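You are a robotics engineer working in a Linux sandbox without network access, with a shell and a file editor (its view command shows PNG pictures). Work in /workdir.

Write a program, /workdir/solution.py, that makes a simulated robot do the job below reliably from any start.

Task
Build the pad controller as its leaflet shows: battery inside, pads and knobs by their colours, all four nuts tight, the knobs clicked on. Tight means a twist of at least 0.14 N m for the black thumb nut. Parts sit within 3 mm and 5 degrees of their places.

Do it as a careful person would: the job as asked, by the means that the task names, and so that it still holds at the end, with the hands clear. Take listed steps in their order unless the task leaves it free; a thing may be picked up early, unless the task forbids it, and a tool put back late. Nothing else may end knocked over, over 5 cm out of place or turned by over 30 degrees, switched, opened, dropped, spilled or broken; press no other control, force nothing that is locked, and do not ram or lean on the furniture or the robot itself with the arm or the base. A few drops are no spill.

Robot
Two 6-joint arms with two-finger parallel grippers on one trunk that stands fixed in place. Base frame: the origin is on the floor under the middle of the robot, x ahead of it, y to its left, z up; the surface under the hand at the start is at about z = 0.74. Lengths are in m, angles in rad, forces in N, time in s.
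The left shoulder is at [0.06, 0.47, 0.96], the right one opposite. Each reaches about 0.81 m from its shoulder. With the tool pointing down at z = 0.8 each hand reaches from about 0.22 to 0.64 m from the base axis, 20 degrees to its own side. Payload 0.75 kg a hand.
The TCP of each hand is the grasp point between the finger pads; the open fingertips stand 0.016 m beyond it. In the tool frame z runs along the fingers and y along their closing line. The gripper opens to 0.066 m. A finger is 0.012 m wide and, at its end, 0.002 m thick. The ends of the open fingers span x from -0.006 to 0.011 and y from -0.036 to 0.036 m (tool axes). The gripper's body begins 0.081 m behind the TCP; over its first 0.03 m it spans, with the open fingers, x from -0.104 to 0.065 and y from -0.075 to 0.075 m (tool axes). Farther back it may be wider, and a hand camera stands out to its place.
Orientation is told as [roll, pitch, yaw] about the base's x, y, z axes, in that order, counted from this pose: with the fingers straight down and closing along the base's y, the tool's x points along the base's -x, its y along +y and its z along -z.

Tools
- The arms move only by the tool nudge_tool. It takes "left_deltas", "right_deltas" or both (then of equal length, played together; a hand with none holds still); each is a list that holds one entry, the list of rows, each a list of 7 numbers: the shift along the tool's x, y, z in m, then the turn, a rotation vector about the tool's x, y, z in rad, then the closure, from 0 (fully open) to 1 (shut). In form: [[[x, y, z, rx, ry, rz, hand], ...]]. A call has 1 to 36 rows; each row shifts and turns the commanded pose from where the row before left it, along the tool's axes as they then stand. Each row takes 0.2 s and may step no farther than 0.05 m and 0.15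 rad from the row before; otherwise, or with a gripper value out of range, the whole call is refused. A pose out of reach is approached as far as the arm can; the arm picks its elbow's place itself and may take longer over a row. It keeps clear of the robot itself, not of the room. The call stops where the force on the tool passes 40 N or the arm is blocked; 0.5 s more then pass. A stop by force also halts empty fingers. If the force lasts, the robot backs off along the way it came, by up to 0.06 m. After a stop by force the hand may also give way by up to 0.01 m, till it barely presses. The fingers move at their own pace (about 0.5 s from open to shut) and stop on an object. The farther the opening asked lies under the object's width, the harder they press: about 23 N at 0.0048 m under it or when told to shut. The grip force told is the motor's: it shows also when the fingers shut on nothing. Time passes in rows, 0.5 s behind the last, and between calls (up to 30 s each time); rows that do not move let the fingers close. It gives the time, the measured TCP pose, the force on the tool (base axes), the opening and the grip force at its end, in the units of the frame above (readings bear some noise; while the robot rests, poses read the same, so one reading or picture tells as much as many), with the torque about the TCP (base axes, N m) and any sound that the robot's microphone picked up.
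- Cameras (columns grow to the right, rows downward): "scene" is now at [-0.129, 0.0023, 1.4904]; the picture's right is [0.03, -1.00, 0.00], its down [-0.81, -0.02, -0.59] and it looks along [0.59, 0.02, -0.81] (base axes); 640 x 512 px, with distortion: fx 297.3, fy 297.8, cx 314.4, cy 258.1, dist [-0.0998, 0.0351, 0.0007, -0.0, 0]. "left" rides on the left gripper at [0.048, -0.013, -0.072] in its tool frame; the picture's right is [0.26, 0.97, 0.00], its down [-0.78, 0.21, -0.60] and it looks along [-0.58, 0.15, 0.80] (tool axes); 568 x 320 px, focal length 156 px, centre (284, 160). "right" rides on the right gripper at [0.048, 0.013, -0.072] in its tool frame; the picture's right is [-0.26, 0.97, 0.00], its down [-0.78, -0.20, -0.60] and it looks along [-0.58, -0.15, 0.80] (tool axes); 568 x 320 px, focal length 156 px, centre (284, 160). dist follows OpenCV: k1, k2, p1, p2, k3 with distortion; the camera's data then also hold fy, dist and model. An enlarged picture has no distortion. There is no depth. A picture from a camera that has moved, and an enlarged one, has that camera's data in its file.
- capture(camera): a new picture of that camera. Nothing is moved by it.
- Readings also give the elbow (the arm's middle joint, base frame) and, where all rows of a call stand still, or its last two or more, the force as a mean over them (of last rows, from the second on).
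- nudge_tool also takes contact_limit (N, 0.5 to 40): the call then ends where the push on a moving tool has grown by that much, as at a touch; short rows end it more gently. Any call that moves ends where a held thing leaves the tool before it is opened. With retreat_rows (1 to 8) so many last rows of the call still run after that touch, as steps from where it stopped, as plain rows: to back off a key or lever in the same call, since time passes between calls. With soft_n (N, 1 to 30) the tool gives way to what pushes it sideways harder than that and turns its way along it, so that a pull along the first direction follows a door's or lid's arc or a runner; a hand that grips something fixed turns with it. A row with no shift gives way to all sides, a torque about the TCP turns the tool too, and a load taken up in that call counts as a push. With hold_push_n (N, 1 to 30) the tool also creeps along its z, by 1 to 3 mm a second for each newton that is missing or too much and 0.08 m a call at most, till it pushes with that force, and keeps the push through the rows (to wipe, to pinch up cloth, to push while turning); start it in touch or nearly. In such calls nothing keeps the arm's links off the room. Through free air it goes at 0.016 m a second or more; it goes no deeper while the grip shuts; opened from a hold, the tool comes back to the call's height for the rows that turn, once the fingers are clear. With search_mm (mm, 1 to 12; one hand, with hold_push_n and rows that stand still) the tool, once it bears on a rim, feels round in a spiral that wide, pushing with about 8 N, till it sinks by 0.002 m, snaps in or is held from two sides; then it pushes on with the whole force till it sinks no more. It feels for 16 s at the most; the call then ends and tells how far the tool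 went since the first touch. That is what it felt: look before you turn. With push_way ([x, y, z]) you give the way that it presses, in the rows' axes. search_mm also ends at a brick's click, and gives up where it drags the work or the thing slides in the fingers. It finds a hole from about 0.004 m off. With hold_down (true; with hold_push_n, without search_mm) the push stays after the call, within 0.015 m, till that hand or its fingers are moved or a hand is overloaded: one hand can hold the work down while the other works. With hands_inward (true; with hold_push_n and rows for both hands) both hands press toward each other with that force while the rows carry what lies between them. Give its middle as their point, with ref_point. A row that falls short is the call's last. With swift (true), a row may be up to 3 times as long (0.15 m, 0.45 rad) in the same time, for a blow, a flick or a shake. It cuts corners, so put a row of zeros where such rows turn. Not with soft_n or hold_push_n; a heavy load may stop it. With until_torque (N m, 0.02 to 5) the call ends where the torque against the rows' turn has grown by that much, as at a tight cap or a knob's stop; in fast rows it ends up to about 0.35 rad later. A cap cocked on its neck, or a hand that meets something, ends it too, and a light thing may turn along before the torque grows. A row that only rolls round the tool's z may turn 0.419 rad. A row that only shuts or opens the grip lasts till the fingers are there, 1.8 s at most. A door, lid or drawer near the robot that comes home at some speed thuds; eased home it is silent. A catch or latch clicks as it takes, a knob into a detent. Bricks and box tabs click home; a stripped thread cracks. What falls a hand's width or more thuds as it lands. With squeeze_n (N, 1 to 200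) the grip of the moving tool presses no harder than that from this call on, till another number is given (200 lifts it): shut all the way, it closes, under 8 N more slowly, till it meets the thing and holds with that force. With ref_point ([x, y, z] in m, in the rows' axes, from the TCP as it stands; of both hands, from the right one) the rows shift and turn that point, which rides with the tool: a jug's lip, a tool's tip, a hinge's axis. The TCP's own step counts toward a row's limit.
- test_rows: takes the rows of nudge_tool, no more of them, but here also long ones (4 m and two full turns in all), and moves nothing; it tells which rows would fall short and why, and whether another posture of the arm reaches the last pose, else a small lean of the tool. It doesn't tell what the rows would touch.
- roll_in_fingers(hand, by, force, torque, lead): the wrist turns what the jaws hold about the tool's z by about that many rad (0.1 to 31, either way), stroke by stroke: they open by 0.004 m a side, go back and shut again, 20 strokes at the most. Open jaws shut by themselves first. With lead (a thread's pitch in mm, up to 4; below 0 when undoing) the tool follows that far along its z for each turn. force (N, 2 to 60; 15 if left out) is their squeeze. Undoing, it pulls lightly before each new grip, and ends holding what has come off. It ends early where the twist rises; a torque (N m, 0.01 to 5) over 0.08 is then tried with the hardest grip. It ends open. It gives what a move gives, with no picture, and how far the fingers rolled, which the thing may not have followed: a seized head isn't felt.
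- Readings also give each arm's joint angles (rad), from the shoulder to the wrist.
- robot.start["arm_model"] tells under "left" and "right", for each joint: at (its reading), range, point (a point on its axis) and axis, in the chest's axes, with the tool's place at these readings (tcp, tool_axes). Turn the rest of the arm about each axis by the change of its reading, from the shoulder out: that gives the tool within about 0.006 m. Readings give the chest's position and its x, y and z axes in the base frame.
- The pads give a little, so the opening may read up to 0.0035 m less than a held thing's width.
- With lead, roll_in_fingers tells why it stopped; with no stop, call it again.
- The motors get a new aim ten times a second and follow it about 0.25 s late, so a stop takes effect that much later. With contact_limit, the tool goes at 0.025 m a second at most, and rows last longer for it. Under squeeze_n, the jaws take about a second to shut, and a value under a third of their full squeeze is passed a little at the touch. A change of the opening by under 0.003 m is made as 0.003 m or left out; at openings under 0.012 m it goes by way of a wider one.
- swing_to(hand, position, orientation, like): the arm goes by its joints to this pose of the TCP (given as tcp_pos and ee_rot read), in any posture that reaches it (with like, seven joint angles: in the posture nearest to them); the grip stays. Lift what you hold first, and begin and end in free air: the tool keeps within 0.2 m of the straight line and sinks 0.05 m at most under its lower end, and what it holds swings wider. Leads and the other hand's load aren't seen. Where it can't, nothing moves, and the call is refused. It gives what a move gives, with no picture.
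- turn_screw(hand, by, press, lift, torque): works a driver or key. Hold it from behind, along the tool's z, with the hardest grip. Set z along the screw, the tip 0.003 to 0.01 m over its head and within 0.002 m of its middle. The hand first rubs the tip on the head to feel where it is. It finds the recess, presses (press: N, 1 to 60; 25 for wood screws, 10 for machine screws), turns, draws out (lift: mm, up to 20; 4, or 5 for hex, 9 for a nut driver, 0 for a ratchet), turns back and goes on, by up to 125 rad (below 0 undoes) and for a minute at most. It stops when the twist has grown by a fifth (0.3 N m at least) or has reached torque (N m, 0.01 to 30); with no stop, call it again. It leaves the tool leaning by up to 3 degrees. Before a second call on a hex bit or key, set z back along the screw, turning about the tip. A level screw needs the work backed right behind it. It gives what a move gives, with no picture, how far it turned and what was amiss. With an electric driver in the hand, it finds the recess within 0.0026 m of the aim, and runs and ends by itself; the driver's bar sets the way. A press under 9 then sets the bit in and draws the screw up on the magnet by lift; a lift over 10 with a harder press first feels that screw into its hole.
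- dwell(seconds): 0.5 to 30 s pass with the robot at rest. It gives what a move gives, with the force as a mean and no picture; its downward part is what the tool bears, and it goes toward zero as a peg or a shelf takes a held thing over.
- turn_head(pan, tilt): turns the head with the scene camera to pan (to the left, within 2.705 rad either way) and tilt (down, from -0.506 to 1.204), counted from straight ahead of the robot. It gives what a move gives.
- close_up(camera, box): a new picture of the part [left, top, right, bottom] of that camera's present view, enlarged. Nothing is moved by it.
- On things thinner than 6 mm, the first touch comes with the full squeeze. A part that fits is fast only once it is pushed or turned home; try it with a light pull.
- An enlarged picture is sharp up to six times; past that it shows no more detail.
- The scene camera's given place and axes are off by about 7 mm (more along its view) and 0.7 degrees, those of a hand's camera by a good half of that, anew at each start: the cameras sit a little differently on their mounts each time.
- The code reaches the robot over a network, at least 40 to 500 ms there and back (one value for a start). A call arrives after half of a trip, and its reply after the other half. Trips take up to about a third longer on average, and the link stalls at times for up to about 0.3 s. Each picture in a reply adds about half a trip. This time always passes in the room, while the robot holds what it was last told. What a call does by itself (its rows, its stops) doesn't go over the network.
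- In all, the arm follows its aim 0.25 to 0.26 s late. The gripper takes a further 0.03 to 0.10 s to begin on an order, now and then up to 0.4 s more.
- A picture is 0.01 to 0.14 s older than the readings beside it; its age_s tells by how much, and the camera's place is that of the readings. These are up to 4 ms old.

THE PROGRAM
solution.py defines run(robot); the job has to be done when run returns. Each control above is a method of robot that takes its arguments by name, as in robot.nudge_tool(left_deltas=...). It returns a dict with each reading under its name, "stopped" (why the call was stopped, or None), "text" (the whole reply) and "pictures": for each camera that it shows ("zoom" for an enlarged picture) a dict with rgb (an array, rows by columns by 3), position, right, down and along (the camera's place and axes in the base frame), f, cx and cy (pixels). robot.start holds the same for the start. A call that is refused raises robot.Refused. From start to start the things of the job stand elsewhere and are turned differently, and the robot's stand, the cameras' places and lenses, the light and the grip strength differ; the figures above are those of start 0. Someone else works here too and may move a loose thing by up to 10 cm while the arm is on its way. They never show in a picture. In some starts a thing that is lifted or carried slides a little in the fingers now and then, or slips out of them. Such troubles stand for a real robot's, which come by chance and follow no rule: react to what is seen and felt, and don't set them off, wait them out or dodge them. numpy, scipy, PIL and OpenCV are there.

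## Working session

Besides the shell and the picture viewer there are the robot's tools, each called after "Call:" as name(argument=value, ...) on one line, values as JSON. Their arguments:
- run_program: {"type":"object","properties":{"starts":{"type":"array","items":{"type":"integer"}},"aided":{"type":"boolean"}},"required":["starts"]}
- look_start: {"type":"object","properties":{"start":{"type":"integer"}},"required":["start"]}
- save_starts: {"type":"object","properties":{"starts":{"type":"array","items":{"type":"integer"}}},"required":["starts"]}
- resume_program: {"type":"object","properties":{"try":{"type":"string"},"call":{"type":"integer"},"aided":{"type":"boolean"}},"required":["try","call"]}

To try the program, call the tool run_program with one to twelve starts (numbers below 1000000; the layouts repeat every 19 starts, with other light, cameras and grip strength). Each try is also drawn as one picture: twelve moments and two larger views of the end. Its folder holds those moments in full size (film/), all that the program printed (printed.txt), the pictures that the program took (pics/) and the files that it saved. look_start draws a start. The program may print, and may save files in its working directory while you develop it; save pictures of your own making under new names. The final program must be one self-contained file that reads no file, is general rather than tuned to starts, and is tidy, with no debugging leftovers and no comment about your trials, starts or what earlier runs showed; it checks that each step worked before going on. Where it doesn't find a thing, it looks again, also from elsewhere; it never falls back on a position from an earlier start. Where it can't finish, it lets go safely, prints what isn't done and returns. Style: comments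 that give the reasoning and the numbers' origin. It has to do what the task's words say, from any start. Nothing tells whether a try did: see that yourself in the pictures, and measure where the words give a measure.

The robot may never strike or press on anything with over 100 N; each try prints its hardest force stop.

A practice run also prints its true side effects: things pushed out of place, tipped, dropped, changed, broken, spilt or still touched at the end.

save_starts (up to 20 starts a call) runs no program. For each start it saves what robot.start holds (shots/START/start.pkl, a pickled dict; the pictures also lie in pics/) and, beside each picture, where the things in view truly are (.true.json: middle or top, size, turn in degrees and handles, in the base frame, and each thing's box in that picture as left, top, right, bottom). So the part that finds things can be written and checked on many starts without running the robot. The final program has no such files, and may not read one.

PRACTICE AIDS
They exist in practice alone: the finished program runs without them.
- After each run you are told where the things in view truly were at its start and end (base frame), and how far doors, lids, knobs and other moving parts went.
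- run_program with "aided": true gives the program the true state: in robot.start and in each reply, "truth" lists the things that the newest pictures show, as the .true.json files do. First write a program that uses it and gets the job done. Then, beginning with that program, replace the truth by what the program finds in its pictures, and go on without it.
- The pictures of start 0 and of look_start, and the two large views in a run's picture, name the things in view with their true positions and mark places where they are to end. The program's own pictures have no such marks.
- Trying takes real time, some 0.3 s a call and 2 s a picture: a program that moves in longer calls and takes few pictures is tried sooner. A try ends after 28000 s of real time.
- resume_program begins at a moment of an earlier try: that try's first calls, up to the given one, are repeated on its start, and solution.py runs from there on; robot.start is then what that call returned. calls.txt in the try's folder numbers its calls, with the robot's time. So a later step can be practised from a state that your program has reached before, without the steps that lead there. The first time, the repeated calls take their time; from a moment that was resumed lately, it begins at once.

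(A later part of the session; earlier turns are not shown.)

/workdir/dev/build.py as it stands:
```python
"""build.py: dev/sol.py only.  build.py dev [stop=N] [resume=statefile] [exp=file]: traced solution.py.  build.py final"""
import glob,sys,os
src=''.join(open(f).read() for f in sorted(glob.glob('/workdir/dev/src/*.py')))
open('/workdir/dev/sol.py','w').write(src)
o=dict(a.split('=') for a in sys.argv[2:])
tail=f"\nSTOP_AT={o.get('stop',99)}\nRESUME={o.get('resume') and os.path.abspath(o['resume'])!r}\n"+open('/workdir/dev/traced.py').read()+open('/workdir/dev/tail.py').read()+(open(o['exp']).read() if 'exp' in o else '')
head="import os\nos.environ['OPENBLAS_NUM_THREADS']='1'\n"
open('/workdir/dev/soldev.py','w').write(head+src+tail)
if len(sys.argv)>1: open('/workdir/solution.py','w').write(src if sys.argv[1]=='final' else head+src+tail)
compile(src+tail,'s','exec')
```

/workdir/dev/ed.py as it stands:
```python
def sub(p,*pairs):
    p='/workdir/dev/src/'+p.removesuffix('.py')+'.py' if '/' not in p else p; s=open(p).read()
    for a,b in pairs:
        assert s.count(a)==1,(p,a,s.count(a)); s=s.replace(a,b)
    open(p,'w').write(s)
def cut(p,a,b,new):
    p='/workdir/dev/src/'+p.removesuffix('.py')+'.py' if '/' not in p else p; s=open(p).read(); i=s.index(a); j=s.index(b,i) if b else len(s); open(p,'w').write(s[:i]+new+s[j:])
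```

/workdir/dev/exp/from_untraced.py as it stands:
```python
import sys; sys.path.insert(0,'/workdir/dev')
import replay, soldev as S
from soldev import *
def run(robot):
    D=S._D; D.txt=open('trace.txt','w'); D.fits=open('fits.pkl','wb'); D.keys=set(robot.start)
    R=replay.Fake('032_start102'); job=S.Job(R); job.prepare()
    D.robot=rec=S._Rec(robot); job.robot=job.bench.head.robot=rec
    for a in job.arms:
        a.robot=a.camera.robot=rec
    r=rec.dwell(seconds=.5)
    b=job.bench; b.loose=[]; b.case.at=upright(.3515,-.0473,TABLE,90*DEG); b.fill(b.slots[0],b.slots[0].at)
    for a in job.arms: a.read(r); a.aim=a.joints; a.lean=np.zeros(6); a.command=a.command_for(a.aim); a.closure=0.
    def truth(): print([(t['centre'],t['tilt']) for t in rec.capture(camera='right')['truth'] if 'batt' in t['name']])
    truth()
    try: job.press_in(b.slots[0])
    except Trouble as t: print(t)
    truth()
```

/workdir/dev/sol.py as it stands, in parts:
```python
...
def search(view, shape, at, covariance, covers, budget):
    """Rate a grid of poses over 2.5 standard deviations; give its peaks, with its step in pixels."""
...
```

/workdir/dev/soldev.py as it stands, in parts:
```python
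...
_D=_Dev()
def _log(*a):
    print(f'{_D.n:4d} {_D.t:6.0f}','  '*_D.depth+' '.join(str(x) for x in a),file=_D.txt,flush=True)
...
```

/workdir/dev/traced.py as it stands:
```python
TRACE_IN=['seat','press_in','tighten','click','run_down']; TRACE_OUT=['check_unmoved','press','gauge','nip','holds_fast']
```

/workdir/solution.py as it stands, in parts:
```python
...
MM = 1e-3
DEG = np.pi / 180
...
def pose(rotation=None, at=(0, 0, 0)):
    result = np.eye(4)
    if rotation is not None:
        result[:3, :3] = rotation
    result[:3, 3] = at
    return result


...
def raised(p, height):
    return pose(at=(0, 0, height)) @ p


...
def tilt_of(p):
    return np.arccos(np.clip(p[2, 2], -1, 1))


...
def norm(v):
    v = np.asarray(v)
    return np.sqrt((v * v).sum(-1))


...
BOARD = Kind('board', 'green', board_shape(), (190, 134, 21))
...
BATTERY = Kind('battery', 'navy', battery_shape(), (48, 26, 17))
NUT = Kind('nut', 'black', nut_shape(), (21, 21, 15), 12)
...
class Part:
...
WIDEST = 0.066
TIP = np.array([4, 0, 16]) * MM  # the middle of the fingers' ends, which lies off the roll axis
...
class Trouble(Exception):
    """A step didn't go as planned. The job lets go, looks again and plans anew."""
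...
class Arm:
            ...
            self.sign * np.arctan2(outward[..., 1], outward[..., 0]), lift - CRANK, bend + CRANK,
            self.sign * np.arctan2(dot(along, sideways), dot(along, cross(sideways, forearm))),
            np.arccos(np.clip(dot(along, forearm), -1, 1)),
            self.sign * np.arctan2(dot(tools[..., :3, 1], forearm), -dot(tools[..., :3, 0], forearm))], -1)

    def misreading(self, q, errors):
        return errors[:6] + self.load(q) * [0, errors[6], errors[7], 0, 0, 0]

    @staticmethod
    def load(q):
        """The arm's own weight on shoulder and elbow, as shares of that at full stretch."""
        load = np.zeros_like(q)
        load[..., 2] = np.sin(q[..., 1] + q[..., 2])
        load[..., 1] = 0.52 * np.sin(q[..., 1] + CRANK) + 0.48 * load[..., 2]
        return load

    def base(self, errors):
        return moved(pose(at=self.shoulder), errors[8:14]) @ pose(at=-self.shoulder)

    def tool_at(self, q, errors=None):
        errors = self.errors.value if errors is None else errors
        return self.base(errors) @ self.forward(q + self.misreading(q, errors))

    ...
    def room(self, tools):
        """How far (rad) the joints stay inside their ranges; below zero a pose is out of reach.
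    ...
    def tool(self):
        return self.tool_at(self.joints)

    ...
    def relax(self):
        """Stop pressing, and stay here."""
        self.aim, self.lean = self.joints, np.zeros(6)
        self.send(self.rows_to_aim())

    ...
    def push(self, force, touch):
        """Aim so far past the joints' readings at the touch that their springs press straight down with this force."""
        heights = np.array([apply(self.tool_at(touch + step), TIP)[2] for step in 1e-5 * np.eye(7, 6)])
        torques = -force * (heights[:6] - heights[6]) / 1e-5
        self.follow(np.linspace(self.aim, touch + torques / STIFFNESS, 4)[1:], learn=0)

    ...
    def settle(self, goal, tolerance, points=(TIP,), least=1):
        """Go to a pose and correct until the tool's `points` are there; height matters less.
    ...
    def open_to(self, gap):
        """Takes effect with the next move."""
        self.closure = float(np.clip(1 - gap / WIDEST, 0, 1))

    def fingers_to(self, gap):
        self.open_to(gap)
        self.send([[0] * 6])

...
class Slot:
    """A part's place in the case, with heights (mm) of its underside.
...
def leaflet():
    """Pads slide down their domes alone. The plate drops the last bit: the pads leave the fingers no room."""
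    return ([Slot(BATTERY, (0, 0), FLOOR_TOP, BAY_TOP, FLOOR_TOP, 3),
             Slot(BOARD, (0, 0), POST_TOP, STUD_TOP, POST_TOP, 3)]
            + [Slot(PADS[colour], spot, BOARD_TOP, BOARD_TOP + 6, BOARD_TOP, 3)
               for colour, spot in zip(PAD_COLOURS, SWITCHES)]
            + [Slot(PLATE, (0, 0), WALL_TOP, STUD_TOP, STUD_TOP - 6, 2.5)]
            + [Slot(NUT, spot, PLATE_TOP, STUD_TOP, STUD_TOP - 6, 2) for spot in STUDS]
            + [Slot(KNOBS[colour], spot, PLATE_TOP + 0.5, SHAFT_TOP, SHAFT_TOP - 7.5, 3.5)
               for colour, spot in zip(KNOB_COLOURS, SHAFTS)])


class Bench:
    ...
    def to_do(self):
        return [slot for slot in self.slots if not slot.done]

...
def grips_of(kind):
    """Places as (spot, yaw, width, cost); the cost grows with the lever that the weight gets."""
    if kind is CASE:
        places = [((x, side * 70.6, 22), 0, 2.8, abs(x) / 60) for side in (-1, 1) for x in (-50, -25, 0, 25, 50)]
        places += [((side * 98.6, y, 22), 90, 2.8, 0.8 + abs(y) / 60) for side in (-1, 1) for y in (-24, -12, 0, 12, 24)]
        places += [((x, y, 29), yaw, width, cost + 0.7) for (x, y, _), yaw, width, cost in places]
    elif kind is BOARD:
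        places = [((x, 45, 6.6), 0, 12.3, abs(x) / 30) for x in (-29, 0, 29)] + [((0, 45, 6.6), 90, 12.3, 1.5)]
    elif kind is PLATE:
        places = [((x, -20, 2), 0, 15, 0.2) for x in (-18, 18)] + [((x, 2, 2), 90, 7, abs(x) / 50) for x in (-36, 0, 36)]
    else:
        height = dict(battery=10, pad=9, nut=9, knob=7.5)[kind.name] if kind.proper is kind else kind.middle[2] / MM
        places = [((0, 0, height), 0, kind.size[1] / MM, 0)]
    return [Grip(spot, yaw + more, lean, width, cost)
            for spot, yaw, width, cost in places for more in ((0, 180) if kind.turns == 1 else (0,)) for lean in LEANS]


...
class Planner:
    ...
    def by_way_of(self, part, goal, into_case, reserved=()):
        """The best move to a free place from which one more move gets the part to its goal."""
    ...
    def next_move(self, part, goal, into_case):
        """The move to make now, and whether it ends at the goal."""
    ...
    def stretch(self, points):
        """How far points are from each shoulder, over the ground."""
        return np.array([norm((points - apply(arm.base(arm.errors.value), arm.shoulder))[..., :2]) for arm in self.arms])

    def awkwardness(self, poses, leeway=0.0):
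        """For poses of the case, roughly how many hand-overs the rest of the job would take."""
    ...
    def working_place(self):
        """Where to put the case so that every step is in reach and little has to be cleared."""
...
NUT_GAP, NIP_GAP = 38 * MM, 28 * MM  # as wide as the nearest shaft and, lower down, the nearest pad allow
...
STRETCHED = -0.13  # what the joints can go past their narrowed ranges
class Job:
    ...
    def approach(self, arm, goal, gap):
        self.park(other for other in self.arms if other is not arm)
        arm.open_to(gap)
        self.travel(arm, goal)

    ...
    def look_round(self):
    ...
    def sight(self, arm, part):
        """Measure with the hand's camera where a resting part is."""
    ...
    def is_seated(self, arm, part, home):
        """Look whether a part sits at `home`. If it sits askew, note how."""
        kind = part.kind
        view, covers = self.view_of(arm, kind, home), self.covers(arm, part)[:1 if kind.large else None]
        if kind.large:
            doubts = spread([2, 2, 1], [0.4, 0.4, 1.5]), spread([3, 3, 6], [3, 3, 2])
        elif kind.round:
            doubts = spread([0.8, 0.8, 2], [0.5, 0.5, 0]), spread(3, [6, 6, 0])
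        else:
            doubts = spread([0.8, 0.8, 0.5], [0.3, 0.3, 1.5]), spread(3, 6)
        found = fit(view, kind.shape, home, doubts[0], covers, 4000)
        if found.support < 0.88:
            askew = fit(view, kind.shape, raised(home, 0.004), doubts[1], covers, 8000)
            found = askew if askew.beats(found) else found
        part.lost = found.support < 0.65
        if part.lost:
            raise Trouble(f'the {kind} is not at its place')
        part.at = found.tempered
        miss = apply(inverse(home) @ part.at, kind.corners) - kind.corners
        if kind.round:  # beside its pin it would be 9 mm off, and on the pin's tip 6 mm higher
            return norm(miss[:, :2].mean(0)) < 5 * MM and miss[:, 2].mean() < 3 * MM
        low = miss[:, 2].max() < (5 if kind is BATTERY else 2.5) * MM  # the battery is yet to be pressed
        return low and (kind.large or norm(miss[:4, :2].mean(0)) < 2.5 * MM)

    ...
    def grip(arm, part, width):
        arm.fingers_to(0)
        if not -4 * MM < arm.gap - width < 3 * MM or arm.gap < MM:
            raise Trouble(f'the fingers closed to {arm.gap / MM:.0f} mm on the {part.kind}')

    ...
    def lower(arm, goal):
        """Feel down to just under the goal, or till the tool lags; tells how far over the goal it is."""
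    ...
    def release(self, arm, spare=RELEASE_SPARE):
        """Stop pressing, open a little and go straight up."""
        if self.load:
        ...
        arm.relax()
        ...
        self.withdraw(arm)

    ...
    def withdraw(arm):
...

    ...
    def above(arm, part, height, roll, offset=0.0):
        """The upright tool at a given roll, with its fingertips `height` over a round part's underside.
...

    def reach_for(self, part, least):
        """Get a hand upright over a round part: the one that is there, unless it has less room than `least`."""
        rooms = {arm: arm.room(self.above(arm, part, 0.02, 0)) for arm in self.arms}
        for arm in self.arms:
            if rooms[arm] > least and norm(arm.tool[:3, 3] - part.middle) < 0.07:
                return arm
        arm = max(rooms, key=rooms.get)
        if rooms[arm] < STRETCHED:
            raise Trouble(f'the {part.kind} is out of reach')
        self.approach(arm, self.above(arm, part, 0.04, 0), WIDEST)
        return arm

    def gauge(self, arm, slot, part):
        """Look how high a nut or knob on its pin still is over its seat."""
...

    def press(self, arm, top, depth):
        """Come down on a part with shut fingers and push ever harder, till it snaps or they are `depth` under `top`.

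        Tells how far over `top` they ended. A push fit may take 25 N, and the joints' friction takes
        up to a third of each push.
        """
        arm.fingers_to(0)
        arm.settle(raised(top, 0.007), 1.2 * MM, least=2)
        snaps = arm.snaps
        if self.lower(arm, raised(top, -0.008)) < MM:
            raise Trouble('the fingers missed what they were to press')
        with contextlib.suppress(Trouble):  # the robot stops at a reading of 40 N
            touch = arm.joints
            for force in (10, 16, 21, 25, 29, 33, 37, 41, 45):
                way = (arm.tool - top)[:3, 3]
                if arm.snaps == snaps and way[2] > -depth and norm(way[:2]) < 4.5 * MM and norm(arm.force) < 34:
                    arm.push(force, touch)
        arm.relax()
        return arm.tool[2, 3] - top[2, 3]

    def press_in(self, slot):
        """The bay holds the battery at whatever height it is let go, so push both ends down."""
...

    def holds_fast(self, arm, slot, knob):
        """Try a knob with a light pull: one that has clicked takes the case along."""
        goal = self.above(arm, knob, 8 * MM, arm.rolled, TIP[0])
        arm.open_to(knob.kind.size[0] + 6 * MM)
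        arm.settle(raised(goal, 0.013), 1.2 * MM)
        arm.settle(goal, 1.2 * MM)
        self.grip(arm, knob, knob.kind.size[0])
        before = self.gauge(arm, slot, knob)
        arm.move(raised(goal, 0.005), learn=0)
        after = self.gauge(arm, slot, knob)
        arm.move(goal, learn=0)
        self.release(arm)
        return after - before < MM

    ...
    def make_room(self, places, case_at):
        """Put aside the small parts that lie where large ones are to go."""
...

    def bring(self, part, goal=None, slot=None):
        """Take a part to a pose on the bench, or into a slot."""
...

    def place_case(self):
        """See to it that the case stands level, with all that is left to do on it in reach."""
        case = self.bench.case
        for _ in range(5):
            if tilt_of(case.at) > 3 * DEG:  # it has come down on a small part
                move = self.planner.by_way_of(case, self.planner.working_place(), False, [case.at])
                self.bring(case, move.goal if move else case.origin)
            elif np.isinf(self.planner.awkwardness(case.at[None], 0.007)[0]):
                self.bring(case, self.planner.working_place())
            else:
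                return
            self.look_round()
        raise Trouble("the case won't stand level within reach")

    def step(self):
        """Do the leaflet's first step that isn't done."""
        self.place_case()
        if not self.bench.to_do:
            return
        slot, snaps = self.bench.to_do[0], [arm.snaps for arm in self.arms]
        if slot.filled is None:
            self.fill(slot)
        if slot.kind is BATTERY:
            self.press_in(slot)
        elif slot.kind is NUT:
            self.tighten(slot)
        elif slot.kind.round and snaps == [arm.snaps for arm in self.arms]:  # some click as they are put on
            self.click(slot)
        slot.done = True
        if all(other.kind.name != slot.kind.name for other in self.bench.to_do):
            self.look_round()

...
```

```bash
cd /workdir && cat > /tmp/e.py <<'EOF'
import sys; sys.path.insert(0,'dev')
from ed import *
cut('80_job','    def press(self, arm, top, depth):','    def holds_fast(','''    def touch(self, arm, top):
        """Come down on a part with shut fingers, and tell how far over `top` they met it."""
        arm.fingers_to(0)
        arm.settle(raised(top, 0.007), 1.2 * MM, least=2)
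        if self.lower(arm, raised(top, -0.008)) < MM:
            raise Trouble('the fingers missed what they were to press')
        return arm.tool[2, 3] - top[2, 3]

    def bed_in(self, slot):
        """Feel whether the battery's terminals have caught on the bay's wall; if so, stroke it off."""
        case = self.bench.case
        move = self.planner.next_move(Part(BATTERY, case.at @ slot.at), case.at @ slot.at, True)[0]
        arm, top = move.arm, raised(slot.at @ move.grip.tool, 11 * MM)  # the grip reaches so far down its sides
        self.approach(arm, raised(case.at @ top, 0.03), WIDEST)
        self.sight(arm, case)
        start, end = (case.at @ pose(at=(x * MM, 0, 0)) @ top for x in (-13, -7))
        for _ in range(4):
            if self.touch(arm, start) < 1.8 * MM:  # caught, it is twice as high
                arm.relax()
                return self.withdraw(arm)
            arm.move(raised(end, -2 * MM), speed=0.01, learn=0)
            arm.move(raised(end, 0.008), speed=0.06)
        raise Trouble("the battery doesn't go right in")

    def click(self, slot):
        """Press the knob home with shut fingers: it may take 25 N, and a grip slides at 19."""
        knob = Part(slot.kind, raised(self.bench.case.at @ slot.at, slot.let_go / 2))
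        arm = self.reach_for(knob, 0.25)  # a straight arm pushes askew
        self.gauge(arm, slot, knob)
        top, snaps = self.above(arm, knob, knob.kind.size[2], arm.rolled, TIP[0]), arm.snaps
        self.touch(arm, top)
        # The joints' friction takes up to a third of each push, and the robot stops at a reading of 40 N.
        with contextlib.suppress(Trouble):
            touch = arm.joints
            for force in (10, 16, 21, 25, 29, 33, 37, 41, 45):
                if arm.snaps == snaps and norm(arm.force) < 34 and norm((arm.tool - top)[:2, 3]) < 4.5 * MM:
                    arm.push(force, touch)
        arm.relax()
        self.withdraw(arm)
        if arm.snaps == snaps and not self.holds_fast(arm, slot, knob):
            raise Trouble(f"the {knob.kind} didn't click")

''')
sub('80_job',('self.press_in(slot)','self.bed_in(slot)'),('# the battery is yet to be pressed','# the battery is yet to be felt'))
sub('70_bench',('Slot(BATTERY, (0, 0),','Slot(BATTERY, (0.6, 0),'),
('''    """Pads slide down their domes alone. The plate drops the last bit: the pads leave the fingers no room."""''',
'''    """The steps in their order.

    The battery goes a little toward its plain end, so that its terminals clear the bay's wall. Pads
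    slide down their domes alone. The plate drops the last bit: the pads leave the fingers no room.
    """'''))
EOF
python /tmp/e.py && sed -i "s/'press_in'/'bed_in'/; s/'press'/'touch'/" dev/traced.py && python dev/build.py dev && sed -i 's/press_in/bed_in/' dev/exp/from_untraced.py && cp dev/exp/from_untraced.py solution.py
```

```text
(no output)
```

Call:
resume_program(try="032_start102", call=341, aided=true)

```text
start 102: the program ran to its end; ended at 488 s after 26 calls; force stops 0; side effects: none; picture: runs/036_start102/film.png
truly, at the start (base frame, m): pad controller case middle [0.563, -0.101, 0.765], turned 90.0 degrees; block battery middle [0.4, -0.072, 0.748], turned -173.0 degrees; green circuit board middle [0.525, 0.221, 0.765], turned -13.0 degrees; red drum pad middle [0.441, 0.073, 0.747], turned -177.0 degrees; yellow drum pad middle [0.388, 0.016, 0.747], turned -80.0 degrees; green drum pad middle [0.373, 0.09, 0.747], turned 38.0 degrees; blue drum pad middle [0.368, 0.162, 0.747], turned -69.0 degrees; blue drum pad middle [0.315, -0.021, 0.747], turned 6.0 degrees; red drum pad middle [0.306, 0.217, 0.747], turned 14.0 degrees; green drum pad middle [0.454, 0.024, 0.747], turned 72.0 degrees; white face plate middle [0.595, -0.358, 0.759], turned -86.0 degrees; black thumb nut middle [0.411, -0.158, 0.747], turned -3.0 degrees; black thumb nut middle [0.382, -0.23, 0.747], turned 48.0 degrees; black thumb nut middle [0.393, -0.31, 0.747], turned -57.0 degrees; black thumb nut middle [0.485, -0.409, 0.747], turned 62.0 degrees; small orange knob middle [0.323, -0.077, 0.748], turned 37.0 degrees
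truly, at the end (base frame, m): pad controller case middle [0.354, -0.043, 0.765], turned 90.0 degrees; block battery middle [0.355, -0.044, 0.756], turned 90.0 degrees; green circuit board middle [0.525, 0.221, 0.765], turned -13.0 degrees; red drum pad middle [0.303, 0.161, 0.747], turned 180.0 degrees; yellow drum pad middle [0.439, 0.098, 0.747], turned -85.0 degrees; green drum pad middle [0.373, 0.09, 0.747], turned 38.0 degrees; blue drum pad middle [0.368, 0.162, 0.747], turned -69.0 degrees; blue drum pad middle [0.445, -0.254, 0.747], turned 0.0 degrees; red drum pad middle [0.306, 0.217, 0.747], turned 14.0 degrees; yellow drum pad middle [0.498, 0.209, 0.748], turned -86.0 degrees; green drum pad middle [0.304, 0.103, 0.747], turned 180.0 degrees; white face plate middle [0.595, -0.358, 0.759], turned -86.0 degrees; black thumb nut middle [0.445, -0.193, 0.747], turned -4.0 degrees; black thumb nut middle [0.382, -0.23, 0.747], turned 48.0 degrees; black thumb nut middle [0.393, -0.31, 0.747], turned -57.0 degrees; black thumb nut middle [0.485, -0.409, 0.747], turned 62.0 degrees
[([0.353, -0.045, 0.758], 6)]
[([0.355, -0.044, 0.756], 0)]
```

```bash
cd /workdir && python dev/build.py final; d=$(ls -d runs/*_start102* | tail -1); echo $d; grep -A40 "> bed_in" $d/trace.txt | grep "lower\|touch" | cut -c1-130
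```

```text
runs/036_start102
  12    475   lower right (352.4 -55.4 31.8 y89.8 t0.2) = 11.62 F[-0.9 -1.2 14.2] tool(353.6 -55.6 43.4 y89.7 t0.4) [3 calls] 
  12    475   touch right (352.4 -55.4 39.8 y89.8 t0.2) = 3.62  [8 calls] 
  22    485   lower right (352.4 -55.4 31.8 y89.8 t0.2) = 7.91 F[-3.4 -3.1 11.7] tool(353.2 -55.2 39.7 y89.9 t0.4) [5 calls] 
  22    485   touch right (352.4 -55.4 39.8 y89.8 t0.2) = -0.09  [8 calls] 
```

```bash
cd /workdir && cat > dev/slips.py <<'EOF'
import sys,glob,re
for f in sorted(sum((glob.glob(f'/workdir/runs/{r}_start*/trace.txt') for r in sys.argv[2:]),[])):
    cur=None
    def end(res):
        global cur
        if cur and (cur[0].startswith(sys.argv[1]) or (sys.argv[1]=='bad' and res!='ok')): print(f.split('/')[-2][:3],f.split('start')[1][:-10],*cur,res)
        cur=None
    for l in open(f):
        m=re.search(r'> pick (.*?)\(.*move (\w)\w+ c\S+ lean(\S+) at\[(.*?)\] gy(\S+)',l)
        if m: end('ok'); cur=[m[1],m[2],'L'+m[3],'@'+','.join(str(round(float(x))) for x in m[4].split()),'g'+m[5],'','']
        elif cur and (m:=re.search(r'tip-in-part \[(.*?)\] up-in-tool \[(.*?)\] gap (\S+)',l)):
            cur[6 if cur[5] else 5]='z'+m[1].split()[2]+'/'+','.join(str(round(float(x))) for x in m[2].split())
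        elif cur and 'TROUBLE' in l: end('SLIP' if 'left the tool' in l else l.split('TROUBLE')[1].strip()[:45])
        elif 'STEP' in l: end('ok')
EOF
python dev/slips.py plate 028 029 030 033; echo; python dev/slips.py bad 029 030 033 | grep -v "plate\|not where"
```

```text
028 38 plate r L0 @0,2,-2 g90 z-1.9/0,0  mount dropped on purpose
028 38 plate r L0 @0,2,-2 g90 z-2.6/0,0 z-2.5/0,0 ok
028 39 plate r L0 @0,2,-2 g90 z-2.6/0,0 z-2.6/0,0 ok
028 40 plate r L10 @0,3,-1 g-90 z-2.4/10,0 z-2.4/10,0 ok
028 43 plate r L-10 @0,3,-1 g90 z0.4/-10,0  mount dropped on purpose
028 44 plate r L0 @0,2,-2 g90 z-1.2/0,0 z-1.2/0,0 ok
028 45 plate r L0 @0,2,-2 g90 z-1.7/0,0 z-1.7/0,0 ok
028 46 plate r L0 @-18,-20,-2 g180 z-2.5/0,0 z-2.5/0,0 ok
028 47 plate r L-20 @0,3,0 g90 z-0.3/-20,0 z-0.2/-20,0 ok
028 50 plate r L0 @0,2,-2 g90 z-2.9/0,0 z-2.9/0,0 ok
028 52 plate r L0 @0,2,-2 g90 z-0.9/0,0 z-0.9/0,0 ok
029 43 plate r L-10 @0,3,-1 g90   pick the fingers closed to 0 mm on the plate
029 43 plate r L-10 @0,3,-1 g90   pick the fingers closed to 0 mm on the plate
029 43 plate r L-10 @0,3,-1 g90 z-0.3/-10,0  SLIP
029 43 plate r L0 @0,2,-2 g90 z-2.8/0,0 z-2.7/0,0 ok
029 48 plate r L0 @0,2,-2 g-90 z-1.2/0,0 z-1.2/0,0 ok
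029 49 plate r L0 @0,2,-2 g90 z-1.7/0,0 z-1.7/0,0 ok
029 51 plate r L-10 @0,3,-1 g90 z-1.5/-10,0 z-1.5/-10,0 ok
029 53 plate r L0 @0,2,-2 g90 z-1.6/0,0 z-1.6/0,0 ok
029 54 plate r L-10 @17,-20,-1 g180 z-2.1/-10,0 z-2.1/-10,0 ok
029 55 plate r L0 @0,2,-2 g90 z-1.4/0,0 z-1.4/0,0 ok
029 56 plate r L0 @0,2,-2 g90 z0.3/0,0 z0.3/0,0 ok
029 57 plate r L0 @0,2,-2 g90 z-3./0,0 z-3./0,0 ok
029 58 plate r L-10 @0,3,-1 g90 z0.8/-10,0 z0.8/-10,0 ok
029 60 plate r L-28 @0,4,0 g90 z2.1/-28,0 z2.1/-28,0 ok
029 61 plate r L-10 @-17,-20,-1 g0 z-2.7/-10,0 z-2.6/-10,0 ok
030 51 plate r L-10 @0,3,-1 g90 z-1.9/-10,0 z-1.9/-10,0 ok
030 59 plate r L10 @0,3,-1 g-90 z-0.4/10,0  SLIP
030 59 plate r L0 @0,2,-2 g-90 z-2.9/0,0 z-2.8/0,0 ok
030 62 plate r L-10 @0,3,-1 g90 z-1.8/-10,0  SLIP
030 62 plate r L-10 @0,3,-1 g90 z-1.7/-10,0 z-1.7/-10,0 ok
030 63 plate r L0 @0,2,-2 g90 z-2./0,0 z-2./0,0 ok
030 64 plate r L0 @0,2,-2 g90 z-2.9/0,0 z-2.9/0,0 ok
030 65 plate r L0 @-18,-20,-2 g180 z-2.7/0,0 z-2.7/0,0 ok
030 65 plate r L-10 @0,1,-1 g-90 z1.2/-10,0 z1.2/-10,0 ok
030 66 plate r L-10 @0,3,-1 g90 z-1.7/-10,0  SLIP
030 66 plate r L-10 @-17,-20,-1 g0 z-2.2/-10,0 z-1.6/-12,1 ok
030 69 plate r L-10 @0,3,-1 g90 z-1.3/-10,0 z-1.2/-10,0 ok
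030 71 plate r L0 @0,2,-2 g90 z-2.5/0,0 z-2.4/0,0 ok
030 75 plate r L-10 @0,3,-1 g90 z-2.3/-10,0 z-2.3/-10,0 ok
030 79 plate r L-28 @0,4,0 g90 z1.2/-28,0 z1.3/-28,0 is_seated the plate is not at its place
030 80 plate r L-10 @-17,-20,-1 g0 z-0.5/-10,0 z-0.6/-10,0 ok
033 100 plate r L-10 @0,3,-1 g90 z-2.6/-10,0 z0.4/-11,0 ok
033 102 plate r L0 @0,2,-2 g90 z-2.5/0,0 z-2.4/0,0 ok
033 106 plate r L0 @0,2,-2 g90 z-4.8/0,0 z-4.7/0,0 ok
033 108 plate r L-10 @0,3,-1 g90 z-3.2/-10,0 z-3.2/-10,0 ok
033 110 plate r L0 @0,2,-2 g90 z-2.6/0,0 z-2.6/0,0 ok
033 111 plate r L-10 @17,-20,-1 g180 z-1.1/-10,0 z-1.2/-10,0 ok

029 43 board l L-20 @-1,45,4 g180 z4.5/-20,0  SLIP
029 51 nut l L0 @-4,0,5 g0 z4.4/0,0 z4.5/0,0 is_seated the nut is not at its place
029 56 yellow pad l L0 @0,0,5 g0 z6.3/0,0 z3.8/39,2 set_down the yellow pad sits so in the finger
029 56 blue pad l L0 @0,0,5 g0 z4.6/39,2  mount the blue pad sits so in the fingers tha
029 56 orange knob r L0 @0,0,4 g0 z2.7/0,0 z2.7/0,0 click the orange knob didn't click
029 60 purple knob r L0 @0,0,4 g0 z3.5/-27,-2  sight_load the purple knob is not in the fing
029 60 purple knob r L0 @0,0,4 g0 z0.4/-12,1  sight_load the purple knob is not in the fing
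030 79 nut r L20 @-1,0,7 g0   pick the fingers closed to 0 mm on the nut
030 80 nut l L0 @0,0,5 g0 z4.5/0,0 z4.6/0,0 SLIP
033 102 orange knob l L0 @0,0,4 g0 z2./0,0 z1.8/-1,1 push the left arm stopped in row 3 (left hand
033 106 battery r L-10 @1,0,7 g0   sight_load the battery is not in the fingers 
033 106 case r L20 @-49,-71,20 g180 z19.8/20,-1 z19.9/20,-1 SLIP
```

```bash
cd /workdir && cat > /tmp/e.py <<'EOF'
import sys; sys.path.insert(0,'dev')
from ed import *
sub('75_planning',("[((x, -20, 2), 0, 15, 0.2) for x in (-18, 18)] + [((x, 2, 2), 90, 7, abs(x) / 50) for x in (-36, 0, 36)]",
"[((x, -20, 1.3), 0, 15, 0.2) for x in (-18, 18)]\n        places += [((x, 2, 1.3), 90, 7, abs(x) / 50) for x in (-36, 0, 36)]"))
cut('80_job','    def place_case(self):','    def step(self):','''    def tow_case(self):
        """With the board in, the walls can't be gripped: pull the case by a stud to where one hand reaches it all."""
        case = self.bench.case
        shift = np.append([0.37, np.copysign(0.125, case.at[1, 3])] - case.at[:2, 3], 0)
        way = [pose(at=share * shift) @ case.at for share in (0.5, 1, 1.2)]
        self.make_room(way, way[1])
        stud = max((slot.at for slot in self.bench.slots if slot.kind is NUT),
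                   key=lambda at: (case.at @ at)[:3, 3] @ shift)
        arm = self.reach_for(Part(NUT, case.at @ stud), STRETCHED)
        self.sight(arm, case)
        goal = self.above(arm, Part(NUT, case.at @ stud), 5 * MM, arm.rolled, TIP[0])
        self.straddle(arm, goal, NIP_GAP, 0.02)
        arm.fingers_to(0)
        arm.move(pose(at=shift) @ goal, speed=0.03, learn=0)
        self.release(arm)

    def place_case(self):
        """See to it that the case stands level, with all that is left to do on it in reach."""
        case = self.bench.case
        for _ in range(5):
            askew = tilt_of(case.at) > 3 * DEG  # then it has come down on a small part
            if not askew and np.isfinite(self.planner.awkwardness(case.at[None], 0.007)[0]):
                return
            if BOARD in dict(self.bench.layers):
                self.tow_case()
            elif askew:
                move = self.planner.by_way_of(case, self.planner.working_place(), False, [case.at])
                self.bring(case, move.goal if move else case.origin)
            else:
                self.bring(case, self.planner.working_place())
            self.look_round()
        raise Trouble("the case won't stand level within reach")

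''')
sub('80_job',('''        arm.open_to(knob.kind.size[0] + 6 * MM)
        arm.settle(raised(goal, 0.013), 1.2 * MM)
        arm.settle(goal, 1.2 * MM)
''','''        self.straddle(arm, goal, knob.kind.size[0] + 6 * MM, 0.013)
'''),
('''    def reach_for(self, part, least):''','''    @staticmethod
    def straddle(arm, goal, gap, height):
        arm.open_to(gap)
        arm.settle(raised(goal, height), 1.2 * MM)
        arm.settle(goal, 1.2 * MM)

    def reach_for(self, part, least):'''))
EOF
python /tmp/e.py && sed -i "s/'bed_in'/'bed_in','tow_case'/" dev/traced.py && cat > dev/exp/shove.py <<'EOF'
_st2=Job.step
def _shoving(self):
    k=self.bench.slots.index(self.bench.to_do[0]) if self.bench.to_do else 20
    if not hasattr(_D,'when'):
        _D.rng=np.random.default_rng(int(abs(self.robot.start['left_tcp_pos'][1])*1e4)); _D.when={int(_D.rng.choice([3,6,10,11,12,13]))}
    if k in _D.when:
        _D.when.discard(k); case=self.bench.case
        shift=np.array([.075,-case.at[1,3],0]); _log('SHOVE',k)
        stud=min((s.at for s in self.bench.slots if s.kind is NUT),key=lambda at:self.planner.stretch((case.at@at)[:3,3]+shift).min())
        arm=self.reach_for(Part(NUT,case.at@stud),STRETCHED); self.sight(arm,case)
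        goal=self.above(arm,Part(NUT,case.at@stud),5*MM,arm.rolled,TIP[0]); self.straddle(arm,goal,NIP_GAP,.02); arm.fingers_to(0)
        arm.move(pose(at=shift)@goal,speed=.03,learn=0); self.release(arm); print('shoved at',k)
    return _st2(self)
Job.step=_shoving
EOF
cat dev/build.py | head -30; python dev/build.py dev exp=dev/exp/shove.py && tail -3 solution.py
```

```text
"""build.py: dev/sol.py only.  build.py dev [stop=N] [resume=statefile] [exp=file]: traced solution.py.  build.py final"""
import glob,sys,os
src=''.join(open(f).read() for f in sorted(glob.glob('/workdir/dev/src/*.py')))
open('/workdir/dev/sol.py','w').write(src)
o=dict(a.split('=') for a in sys.argv[2:])
tail=f"\nSTOP_AT={o.get('stop',99)}\nRESUME={o.get('resume') and os.path.abspath(o['resume'])!r}\n"+open('/workdir/dev/traced.py').read()+open('/workdir/dev/tail.py').read()+(open(o['exp']).read() if 'exp' in o else '')
head="import os\nos.environ['OPENBLAS_NUM_THREADS']='1'\n"
open('/workdir/dev/soldev.py','w').write(head+src+tail)
if len(sys.argv)>1: open('/workdir/solution.py','w').write(src if sys.argv[1]=='final' else head+src+tail)
compile(src+tail,'s','exec')
        arm.move(pose(at=shift)@goal,speed=.03,learn=0); self.release(arm); print('shoved at',k)
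    return _st2(self)
Job.step=_shoving
```

Call:
run_program(starts=[120,121,122,123,124,117], aided=true)

```text
start 120: the program ran to its end; ended at 2024 s after 1579 calls; force stops 1, the hardest at 40 N; side effects: none; picture: runs/037_start120/film.png
truly, at the start (base frame, m): pad controller case middle [0.563, 0.018, 0.765], turned 91.0 degrees; block battery middle [0.443, -0.017, 0.748], turned 52.0 degrees; green circuit board middle [0.475, 0.272, 0.768], turned 162.0 degrees; red drum pad middle [0.305, 0.075, 0.747], turned -95.0 degrees; yellow drum pad middle [0.349, 0.026, 0.747], turned 92.0 degrees; green drum pad middle [0.3, 0.339, 0.747], turned -78.0 degrees; blue drum pad middle [0.389, 0.229, 0.747], turned -80.0 degrees; blue drum pad middle [0.285, 0.18, 0.747], turned -114.0 degrees; red drum pad middle [0.309, 0.258, 0.747], turned -77.0 degrees; green drum pad middle [0.452, 0.143, 0.747], turned -11.0 degrees; white face plate middle [0.562, -0.281, 0.759], turned -92.0 degrees; black thumb nut middle [0.4, -0.09, 0.747], turned -58.0 degrees; black thumb nut middle [0.552, -0.125, 0.747], turned -28.0 degrees; black thumb nut middle [0.459, -0.336, 0.747], turned -5.0 degrees; black thumb nut middle [0.375, -0.3, 0.747], turned -12.0 degrees; small orange knob middle [0.401, -0.223, 0.748], turned 115.0 degrees
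truly, at the end (base frame, m): pad controller case middle [0.381, -0.116, 0.765], turned 88.0 degrees; block battery middle [0.382, -0.116, 0.756], turned 88.0 degrees; green circuit board middle [0.381, -0.116, 0.779], turned 89.0 degrees; red drum pad middle [0.378, -0.17, 0.777], turned -1.0 degrees; yellow drum pad middle [0.379, -0.134, 0.777], turned 88.0 degrees; green drum pad middle [0.424, -0.063, 0.777], turned -3.0 degrees; blue drum pad middle [0.381, -0.062, 0.777], turned -1.0 degrees; blue drum pad middle [0.422, -0.171, 0.777], turned 89.0 degrees; red drum pad middle [0.423, -0.135, 0.777], turned 178.0 degrees; yellow drum pad middle [0.424, -0.1, 0.777], turned -91.0 degrees; green drum pad middle [0.38, -0.098, 0.777], turned -1.0 degrees; white face plate middle [0.382, -0.116, 0.778], turned 88.0 degrees; black thumb nut middle [0.441, -0.031, 0.786], turned 36.0 degrees; black thumb nut middle [0.325, -0.028, 0.786], turned 7.0 degrees; black thumb nut middle [0.437, -0.203, 0.786], turned -17.0 degrees; black thumb nut middle [0.321, -0.2, 0.786], turned -27.0 degrees
Trouble: the yellow pad is not where it was.
shoved at 3
Trouble: the case is not where it was.
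Trouble: the nut is not where it was.
Trouble: the right arm stopped in row 6 (right hand): the held thing left the tool.
The pad controller is built.
calls 1579 pics 367 real 2970 cpu 102

start 121: the program ran to its end; ended at 2247 s after 1583 calls; force stops 0; side effects: none; picture: runs/037_start121/film.png
truly, at the start (base frame, m): pad controller case middle [0.563, -0.101, 0.765], turned 90.0 degrees; block battery middle [0.4, -0.072, 0.748], turned -173.0 degrees; green circuit board middle [0.525, 0.222, 0.765], turned -13.0 degrees; red drum pad middle [0.441, 0.073, 0.747], turned -177.0 degrees; yellow drum pad middle [0.388, 0.016, 0.747], turned -80.0 degrees; green drum pad middle [0.373, 0.09, 0.747], turned 38.0 degrees; blue drum pad middle [0.368, 0.163, 0.747], turned -68.0 degrees; blue drum pad middle [0.315, -0.021, 0.747], turned 6.0 degrees; red drum pad middle [0.306, 0.217, 0.747], turned 14.0 degrees; green drum pad middle [0.454, 0.024, 0.747], turned 72.0 degrees; white face plate middle [0.596, -0.358, 0.759], turned -86.0 degrees; black thumb nut middle [0.411, -0.158, 0.747], turned -3.0 degrees; black thumb nut middle [0.382, -0.229, 0.747], turned 48.0 degrees; black thumb nut middle [0.393, -0.31, 0.747], turned -57.0 degrees; black thumb nut middle [0.485, -0.409, 0.747], turned 62.0 degrees; small orange knob middle [0.323, -0.077, 0.748], turned 37.0 degrees
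truly, at the end (base frame, m): pad controller case middle [0.359, -0.098, 0.765], turned 81.0 degrees; block battery middle [0.359, -0.099, 0.756], turned 82.0 degrees; green circuit board middle [0.359, -0.098, 0.779], turned 81.0 degrees; red drum pad middle [0.398, -0.122, 0.777], turned -99.0 degrees; yellow drum pad middle [0.355, -0.116, 0.777], turned -99.0 degrees; green drum pad middle [0.41, -0.051, 0.777], turned 81.0 degrees; blue drum pad middle [0.366, -0.044, 0.777], turned -9.0 degrees; blue drum pad middle [0.392, -0.157, 0.777], turned -9.0 degrees; red drum pad middle [0.349, -0.151, 0.777], turned 81.0 degrees; yellow drum pad middle [0.404, -0.086, 0.777], turned 171.0 degrees; green drum pad middle [0.36, -0.079, 0.777], turned 81.0 degrees; white face plate middle [0.358, -0.099, 0.778], turned 81.0 degrees; black thumb nut middle [0.288, -0.174, 0.786], turned 2.0 degrees; black thumb nut middle [0.315, -0.004, 0.786], turned 62.0 degrees; black thumb nut middle [0.429, -0.022, 0.786], turned -65.0 degrees; black thumb nut middle [0.403, -0.192, 0.786], turned 52.0 degrees
Trouble: the orange knob is not where it was.
shoved at 10
Trouble: the case is not where it was.
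The pad controller is built.
calls 1583 pics 350 real 3295 cpu 68

start 122: the program ran to its end; ended at 1483 s after 1340 calls; force stops 0; side effects: none; picture: runs/037_start122/film.png
truly, at the start (base frame, m): pad controller case middle [0.615, -0.068, 0.765], turned -75.0 degrees; block battery middle [0.465, -0.092, 0.748], turned 89.0 degrees; green circuit board middle [0.517, 0.274, 0.761], turned 176.0 degrees; red drum pad middle [0.485, 0.132, 0.747], turned 12.0 degrees; yellow drum pad middle [0.384, 0.0, 0.747], turned -91.0 degrees; green drum pad middle [0.372, 0.173, 0.747], turned -108.0 degrees; blue drum pad middle [0.421, 0.051, 0.747], turned -43.0 degrees; blue drum pad middle [0.332, 0.024, 0.747], turned 152.0 degrees; red drum pad middle [0.436, 0.13, 0.747], turned -66.0 degrees; green drum pad middle [0.486, 0.008, 0.747], turned 178.0 degrees; white face plate middle [0.624, -0.311, 0.759], turned -79.0 degrees; black thumb nut middle [0.458, -0.15, 0.747], turned 99.0 degrees; black thumb nut middle [0.408, -0.143, 0.747], turned 99.0 degrees; black thumb nut middle [0.458, -0.201, 0.747], turned -1.0 degrees; black thumb nut middle [0.485, -0.37, 0.747], turned 67.0 degrees; small orange knob middle [0.326, -0.175, 0.748], turned -92.0 degrees
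truly, at the end (base frame, m): pad controller case middle [0.366, 0.103, 0.765], turned 102.0 degrees; green circuit board middle [0.367, 0.103, 0.779], turned 102.0 degrees; red drum pad middle [0.412, 0.093, 0.777], turned 12.0 degrees; yellow drum pad middle [0.369, 0.084, 0.777], turned -79.0 degrees; green drum pad middle [0.396, 0.164, 0.777], turned -79.0 degrees; blue drum pad middle [0.353, 0.155, 0.777], turned 12.0 degrees; blue drum pad middle [0.418, 0.057, 0.777], turned -168.0 degrees; red drum pad middle [0.375, 0.049, 0.777], turned -168.0 degrees; yellow drum pad middle [0.404, 0.129, 0.777], turned -169.0 degrees; green drum pad middle [0.361, 0.12, 0.777], turned 101.0 degrees; white face plate middle [0.366, 0.103, 0.778], turned 102.0 degrees; black thumb nut middle [0.458, -0.15, 0.747], turned 99.0 degrees; black thumb nut middle [0.408, -0.143, 0.747], turned 99.0 degrees; black thumb nut middle [0.458, -0.201, 0.747], turned -1.0 degrees; black thumb nut middle [0.485, -0.37, 0.747], turned 67.0 degrees; small orange knob middle [0.326, -0.175, 0.748], turned -92.0 degrees
Trouble: the blue pad is not where it was.
shoved at 3
Trouble: the case is not where it was.
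Trouble: the fingers closed to 0 mm on the plate.
Trouble: the case is not where it was.
Trouble: the case is not to be seen.
Trouble: the case is not to be seen.
Trouble: the case is not to be seen.
Trouble: the case is not to be seen.
Trouble: the case is not to be seen.
Trouble: the case is not to be seen.
Not done: red pad, yellow pad, plate, nut, nut, nut, nut, orange knob, black knob, purple knob, black knob, orange knob
calls 1340 pics 682 real 1675 cpu 251

start 123: the program ran to its end; ended at 1996 s after 1538 calls; force stops 3, the hardest at 50 N; side effects: none; picture: runs/037_start123/film.png
truly, at the start (base frame, m): pad controller case middle [0.597, 0.053, 0.765], turned 77.0 degrees; block battery middle [0.396, 0.095, 0.748], turned 79.0 degrees; green circuit board middle [0.511, 0.376, 0.768], turned 84.0 degrees; red drum pad middle [0.381, 0.167, 0.747], turned -96.0 degrees; yellow drum pad middle [0.332, 0.115, 0.747], turned -110.0 degrees; green drum pad middle [0.333, 0.372, 0.747], turned 89.0 degrees; blue drum pad middle [0.438, 0.297, 0.747], turned -68.0 degrees; blue drum pad middle [0.418, 0.231, 0.747], turned -69.0 degrees; red drum pad middle [0.355, 0.259, 0.747], turned -108.0 degrees; green drum pad middle [0.508, 0.233, 0.747], turned -113.0 degrees; white face plate middle [0.621, -0.221, 0.759], turned -72.0 degrees; black thumb nut middle [0.463, -0.02, 0.747], turned 145.0 degrees; black thumb nut middle [0.441, 0.037, 0.747], turned 64.0 degrees; black thumb nut middle [0.39, -0.044, 0.747], turned 108.0 degrees; black thumb nut middle [0.467, -0.188, 0.747], turned -4.0 degrees; small orange knob middle [0.441, 0.126, 0.748], turned -47.0 degrees
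truly, at the end (base frame, m): pad controller case middle [0.435, 0.001, 0.765], turned 112.0 degrees; block battery middle [0.436, 0.003, 0.756], turned 112.0 degrees; green circuit board middle [0.436, 0.002, 0.779], turned 111.0 degrees; red drum pad middle [0.453, -0.049, 0.777], turned 111.0 degrees; yellow drum pad middle [0.44, -0.015, 0.777], turned -68.0 degrees; green drum pad middle [0.455, 0.067, 0.777], turned -159.0 degrees; blue drum pad middle [0.413, 0.052, 0.777], turned -68.0 degrees; blue drum pad middle [0.494, -0.033, 0.777], turned 21.0 degrees; red drum pad middle [0.481, 0.001, 0.777], turned 111.0 degrees; yellow drum pad middle [0.468, 0.034, 0.777], turned -69.0 degrees; green drum pad middle [0.427, 0.019, 0.777], turned -68.0 degrees; white face plate middle [0.435, 0.002, 0.778], turned 112.0 degrees; black thumb nut middle [0.521, -0.057, 0.786], turned 163.0 degrees; black thumb nut middle [0.413, -0.1, 0.786], turned -66.0 degrees; black thumb nut middle [0.349, 0.06, 0.786], turned 164.0 degrees; black thumb nut middle [0.457, 0.103, 0.786], turned -1.0 degrees
shoved at 12
Trouble: the case is not where it was.
Trouble: the left arm stopped in row 2 (left hand): the force on the tool passed its limit at 44 N (the readings are from after the stop).
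Trouble: the left arm stopped in row 1 (left hand): the force on the tool passed its limit at 50 N (the readings are from after the stop).
Trouble: the left arm stopped in row 1 (left hand): the force on the tool passed its limit at 46 N (the readings are from after the stop).
The pad controller is built.
calls 1538 pics 351 real 2878 cpu 61

start 124: the program ran to its end; ended at 1938 s after 1629 calls; force stops 6, the hardest at 59 N; side effects: none; picture: runs/037_start124/film.png
truly, at the start (base frame, m): pad controller case middle [0.54, -0.005, 0.765], turned -90.0 degrees; block battery middle [0.403, 0.014, 0.748], turned 25.0 degrees; green circuit board middle [0.458, 0.227, 0.768], turned -179.0 degrees; red drum pad middle [0.345, 0.186, 0.747], turned -63.0 degrees; yellow drum pad middle [0.355, 0.123, 0.747], turned 61.0 degrees; green drum pad middle [0.291, 0.323, 0.747], turned 44.0 degrees; blue drum pad middle [0.289, 0.129, 0.747], turned -88.0 degrees; red drum pad middle [0.298, 0.266, 0.747], turned 140.0 degrees; yellow drum pad middle [0.363, 0.348, 0.747], turned -48.0 degrees; white face plate middle [0.564, -0.244, 0.759], turned -99.0 degrees; black thumb nut middle [0.364, -0.095, 0.747], turned 5.0 degrees; black thumb nut middle [0.367, -0.054, 0.747], turned 91.0 degrees; black thumb nut middle [0.359, -0.163, 0.747], turned 132.0 degrees; black thumb nut middle [0.392, -0.208, 0.747], turned -51.0 degrees; small orange knob middle [0.335, 0.023, 0.748], turned 71.0 degrees; small black knob middle [0.322, -0.272, 0.748], turned 100.0 degrees
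truly, at the end (base frame, m): pad controller case middle [0.387, -0.002, 0.765], turned -70.0 degrees; block battery middle [0.386, -0.003, 0.756], turned -70.0 degrees; green circuit board middle [0.387, -0.001, 0.779], turned -70.0 degrees; red drum pad middle [0.342, 0.001, 0.777], turned -70.0 degrees; yellow drum pad middle [0.354, -0.032, 0.777], turned 110.0 degrees; green drum pad middle [0.395, -0.017, 0.777], turned -159.0 degrees; blue drum pad middle [0.33, 0.036, 0.777], turned -160.0 degrees; blue drum pad middle [0.407, -0.051, 0.777], turned 20.0 degrees; red drum pad middle [0.371, 0.05, 0.777], turned -70.0 degrees; yellow drum pad middle [0.383, 0.017, 0.777], turned 110.0 degrees; green drum pad middle [0.366, -0.066, 0.777], turned -160.0 degrees; white face plate middle [0.387, -0.002, 0.778], turned -70.0 degrees; black thumb nut middle [0.362, -0.102, 0.786], turned -17.0 degrees; black thumb nut middle [0.471, -0.063, 0.786], turned 70.0 degrees; black thumb nut middle [0.412, 0.099, 0.786], turned 110.0 degrees; black thumb nut middle [0.303, 0.059, 0.786], turned -55.0 degrees
shoved at 6
Trouble: the case is not where it was.
Trouble: the left arm stopped in row 3 (left hand): the force on the tool passed its limit at 49 N (the readings are from after the stop).
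Trouble: the left arm stopped in row 2 (left hand): the force on the tool passed its limit at 46 N (the readings are from after the stop).
Trouble: the left arm stopped in row 1 (left hand): the force on the tool passed its limit at 54 N (the readings are from after the stop).
Trouble: the left arm stopped in row 2 (left hand): the force on the tool passed its limit at 48 N (the readings are from after the stop).
Trouble: the left arm stopped in row 2 (left hand): the force on the tool passed its limit at 43 N (the readings are from after the stop).
Trouble: the left arm stopped in row 2 (left hand): the force on the tool passed its limit at 59 N (the readings are from after the stop).
The pad controller is built.
calls 1629 pics 383 real 2921 cpu 72

start 117: the program ran to its end; ended at 2242 s after 1618 calls; force stops 0; side effects: none; picture: runs/037_start117/film.png
truly, at the start (base frame, m): pad controller case middle [0.615, 0.136, 0.765], turned -96.0 degrees; block battery middle [0.392, 0.111, 0.748], turned 138.0 degrees; green circuit board middle [0.553, 0.393, 0.768], turned -56.0 degrees; red drum pad middle [0.374, 0.297, 0.747], turned -64.0 degrees; yellow drum pad middle [0.467, 0.144, 0.747], turned -143.0 degrees; green drum pad middle [0.445, 0.442, 0.747], turned -77.0 degrees; blue drum pad middle [0.448, 0.295, 0.747], turned -103.0 degrees; blue drum pad middle [0.387, 0.407, 0.747], turned 117.0 degrees; red drum pad middle [0.395, 0.349, 0.747], turned 33.0 degrees; green drum pad middle [0.409, 0.208, 0.747], turned -65.0 degrees; white face plate middle [0.617, -0.116, 0.759], turned -89.0 degrees; black thumb nut middle [0.489, 0.005, 0.747], turned -5.0 degrees; black thumb nut middle [0.473, 0.074, 0.747],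 turned 107.0 degrees; black thumb nut middle [0.434, -0.076, 0.747], turned -129.0 degrees; black thumb nut middle [0.475, -0.252, 0.747], turned -31.0 degrees; small orange knob middle [0.386, -0.029, 0.748], turned -133.0 degrees
truly, at the end (base frame, m): pad controller case middle [0.394, -0.112, 0.765], turned 52.0 degrees; block battery middle [0.394, -0.113, 0.755], turned 52.0 degrees; green circuit board middle [0.393, -0.112, 0.779], turned 52.0 degrees; red drum pad middle [0.359, -0.154, 0.777], turned -37.0 degrees; yellow drum pad middle [0.381, -0.125, 0.777], turned 52.0 degrees; green drum pad middle [0.46, -0.095, 0.777], turned -38.0 degrees; blue drum pad middle [0.394, -0.181, 0.777], turned 142.0 degrees; blue drum pad middle [0.425, -0.068, 0.777], turned 142.0 degrees; red drum pad middle [0.416, -0.152, 0.777], turned 52.0 degrees; yellow drum pad middle [0.438, -0.124, 0.777], turned -128.0 degrees; green drum pad middle [0.403, -0.096, 0.777], turned -38.0 degrees; white face plate middle [0.393, -0.112, 0.778], turned 52.0 degrees; black thumb nut middle [0.386, -0.215, 0.786], turned -149.0 degrees; black thumb nut middle [0.401, -0.008, 0.786], turned 74.0 degrees; black thumb nut middle [0.295, -0.144, 0.786], turned -63.0 degrees; black thumb nut middle [0.492, -0.08, 0.786], turned -36.0 degrees
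Trouble: the black knob is not where it was.
shoved at 10
Trouble: the case is not where it was.
The pad controller is built.
calls 1618 pics 358 real 3274 cpu 78
```

```bash
cd /workdir && python dev/build.py final; python dev/judge.py 037
```

```text
037_start117 batt 1.6/0/0 dz-0.6  boar 1.1/0/0  pad 0.8/0/1  plat 1.0/0/0  nut 1.0/0/0  knob 1.3/0/0
037_start120 batt 1.2/0/0 dz0.4  boar 0.4/0/1  pad 1.0/0/1  plat 1.0/0/0  nut 1.5/0/0  knob 0.5/0/0
037_start121 batt 1.6/0/1 dz0.4  boar 0.4/0/0  pad 1.1/0/0  plat 1.4/0/0  nut 0.9/0/0  knob 0.8/0/0
037_start122 batt 0.6/1/0 dz0.4  boar 1.1/0/0  pad 1.9/0/1  plat 0.1/0/0  nut 405.3/0/0  knob 215.8/0/0
037_start123 batt 1.9/0/0 dz0.4  boar 1.5/0/1  pad 2.1/0/1  plat 1.0/0/0  nut 1.1/0/0  knob 2.1/0/0
037_start124 batt 1.3/0/0 dz0.4  boar 1.1/0/0  pad 1.9/0/1  plat 0.1/0/0  nut 0.8/0/0  knob 1.2/0/0
```

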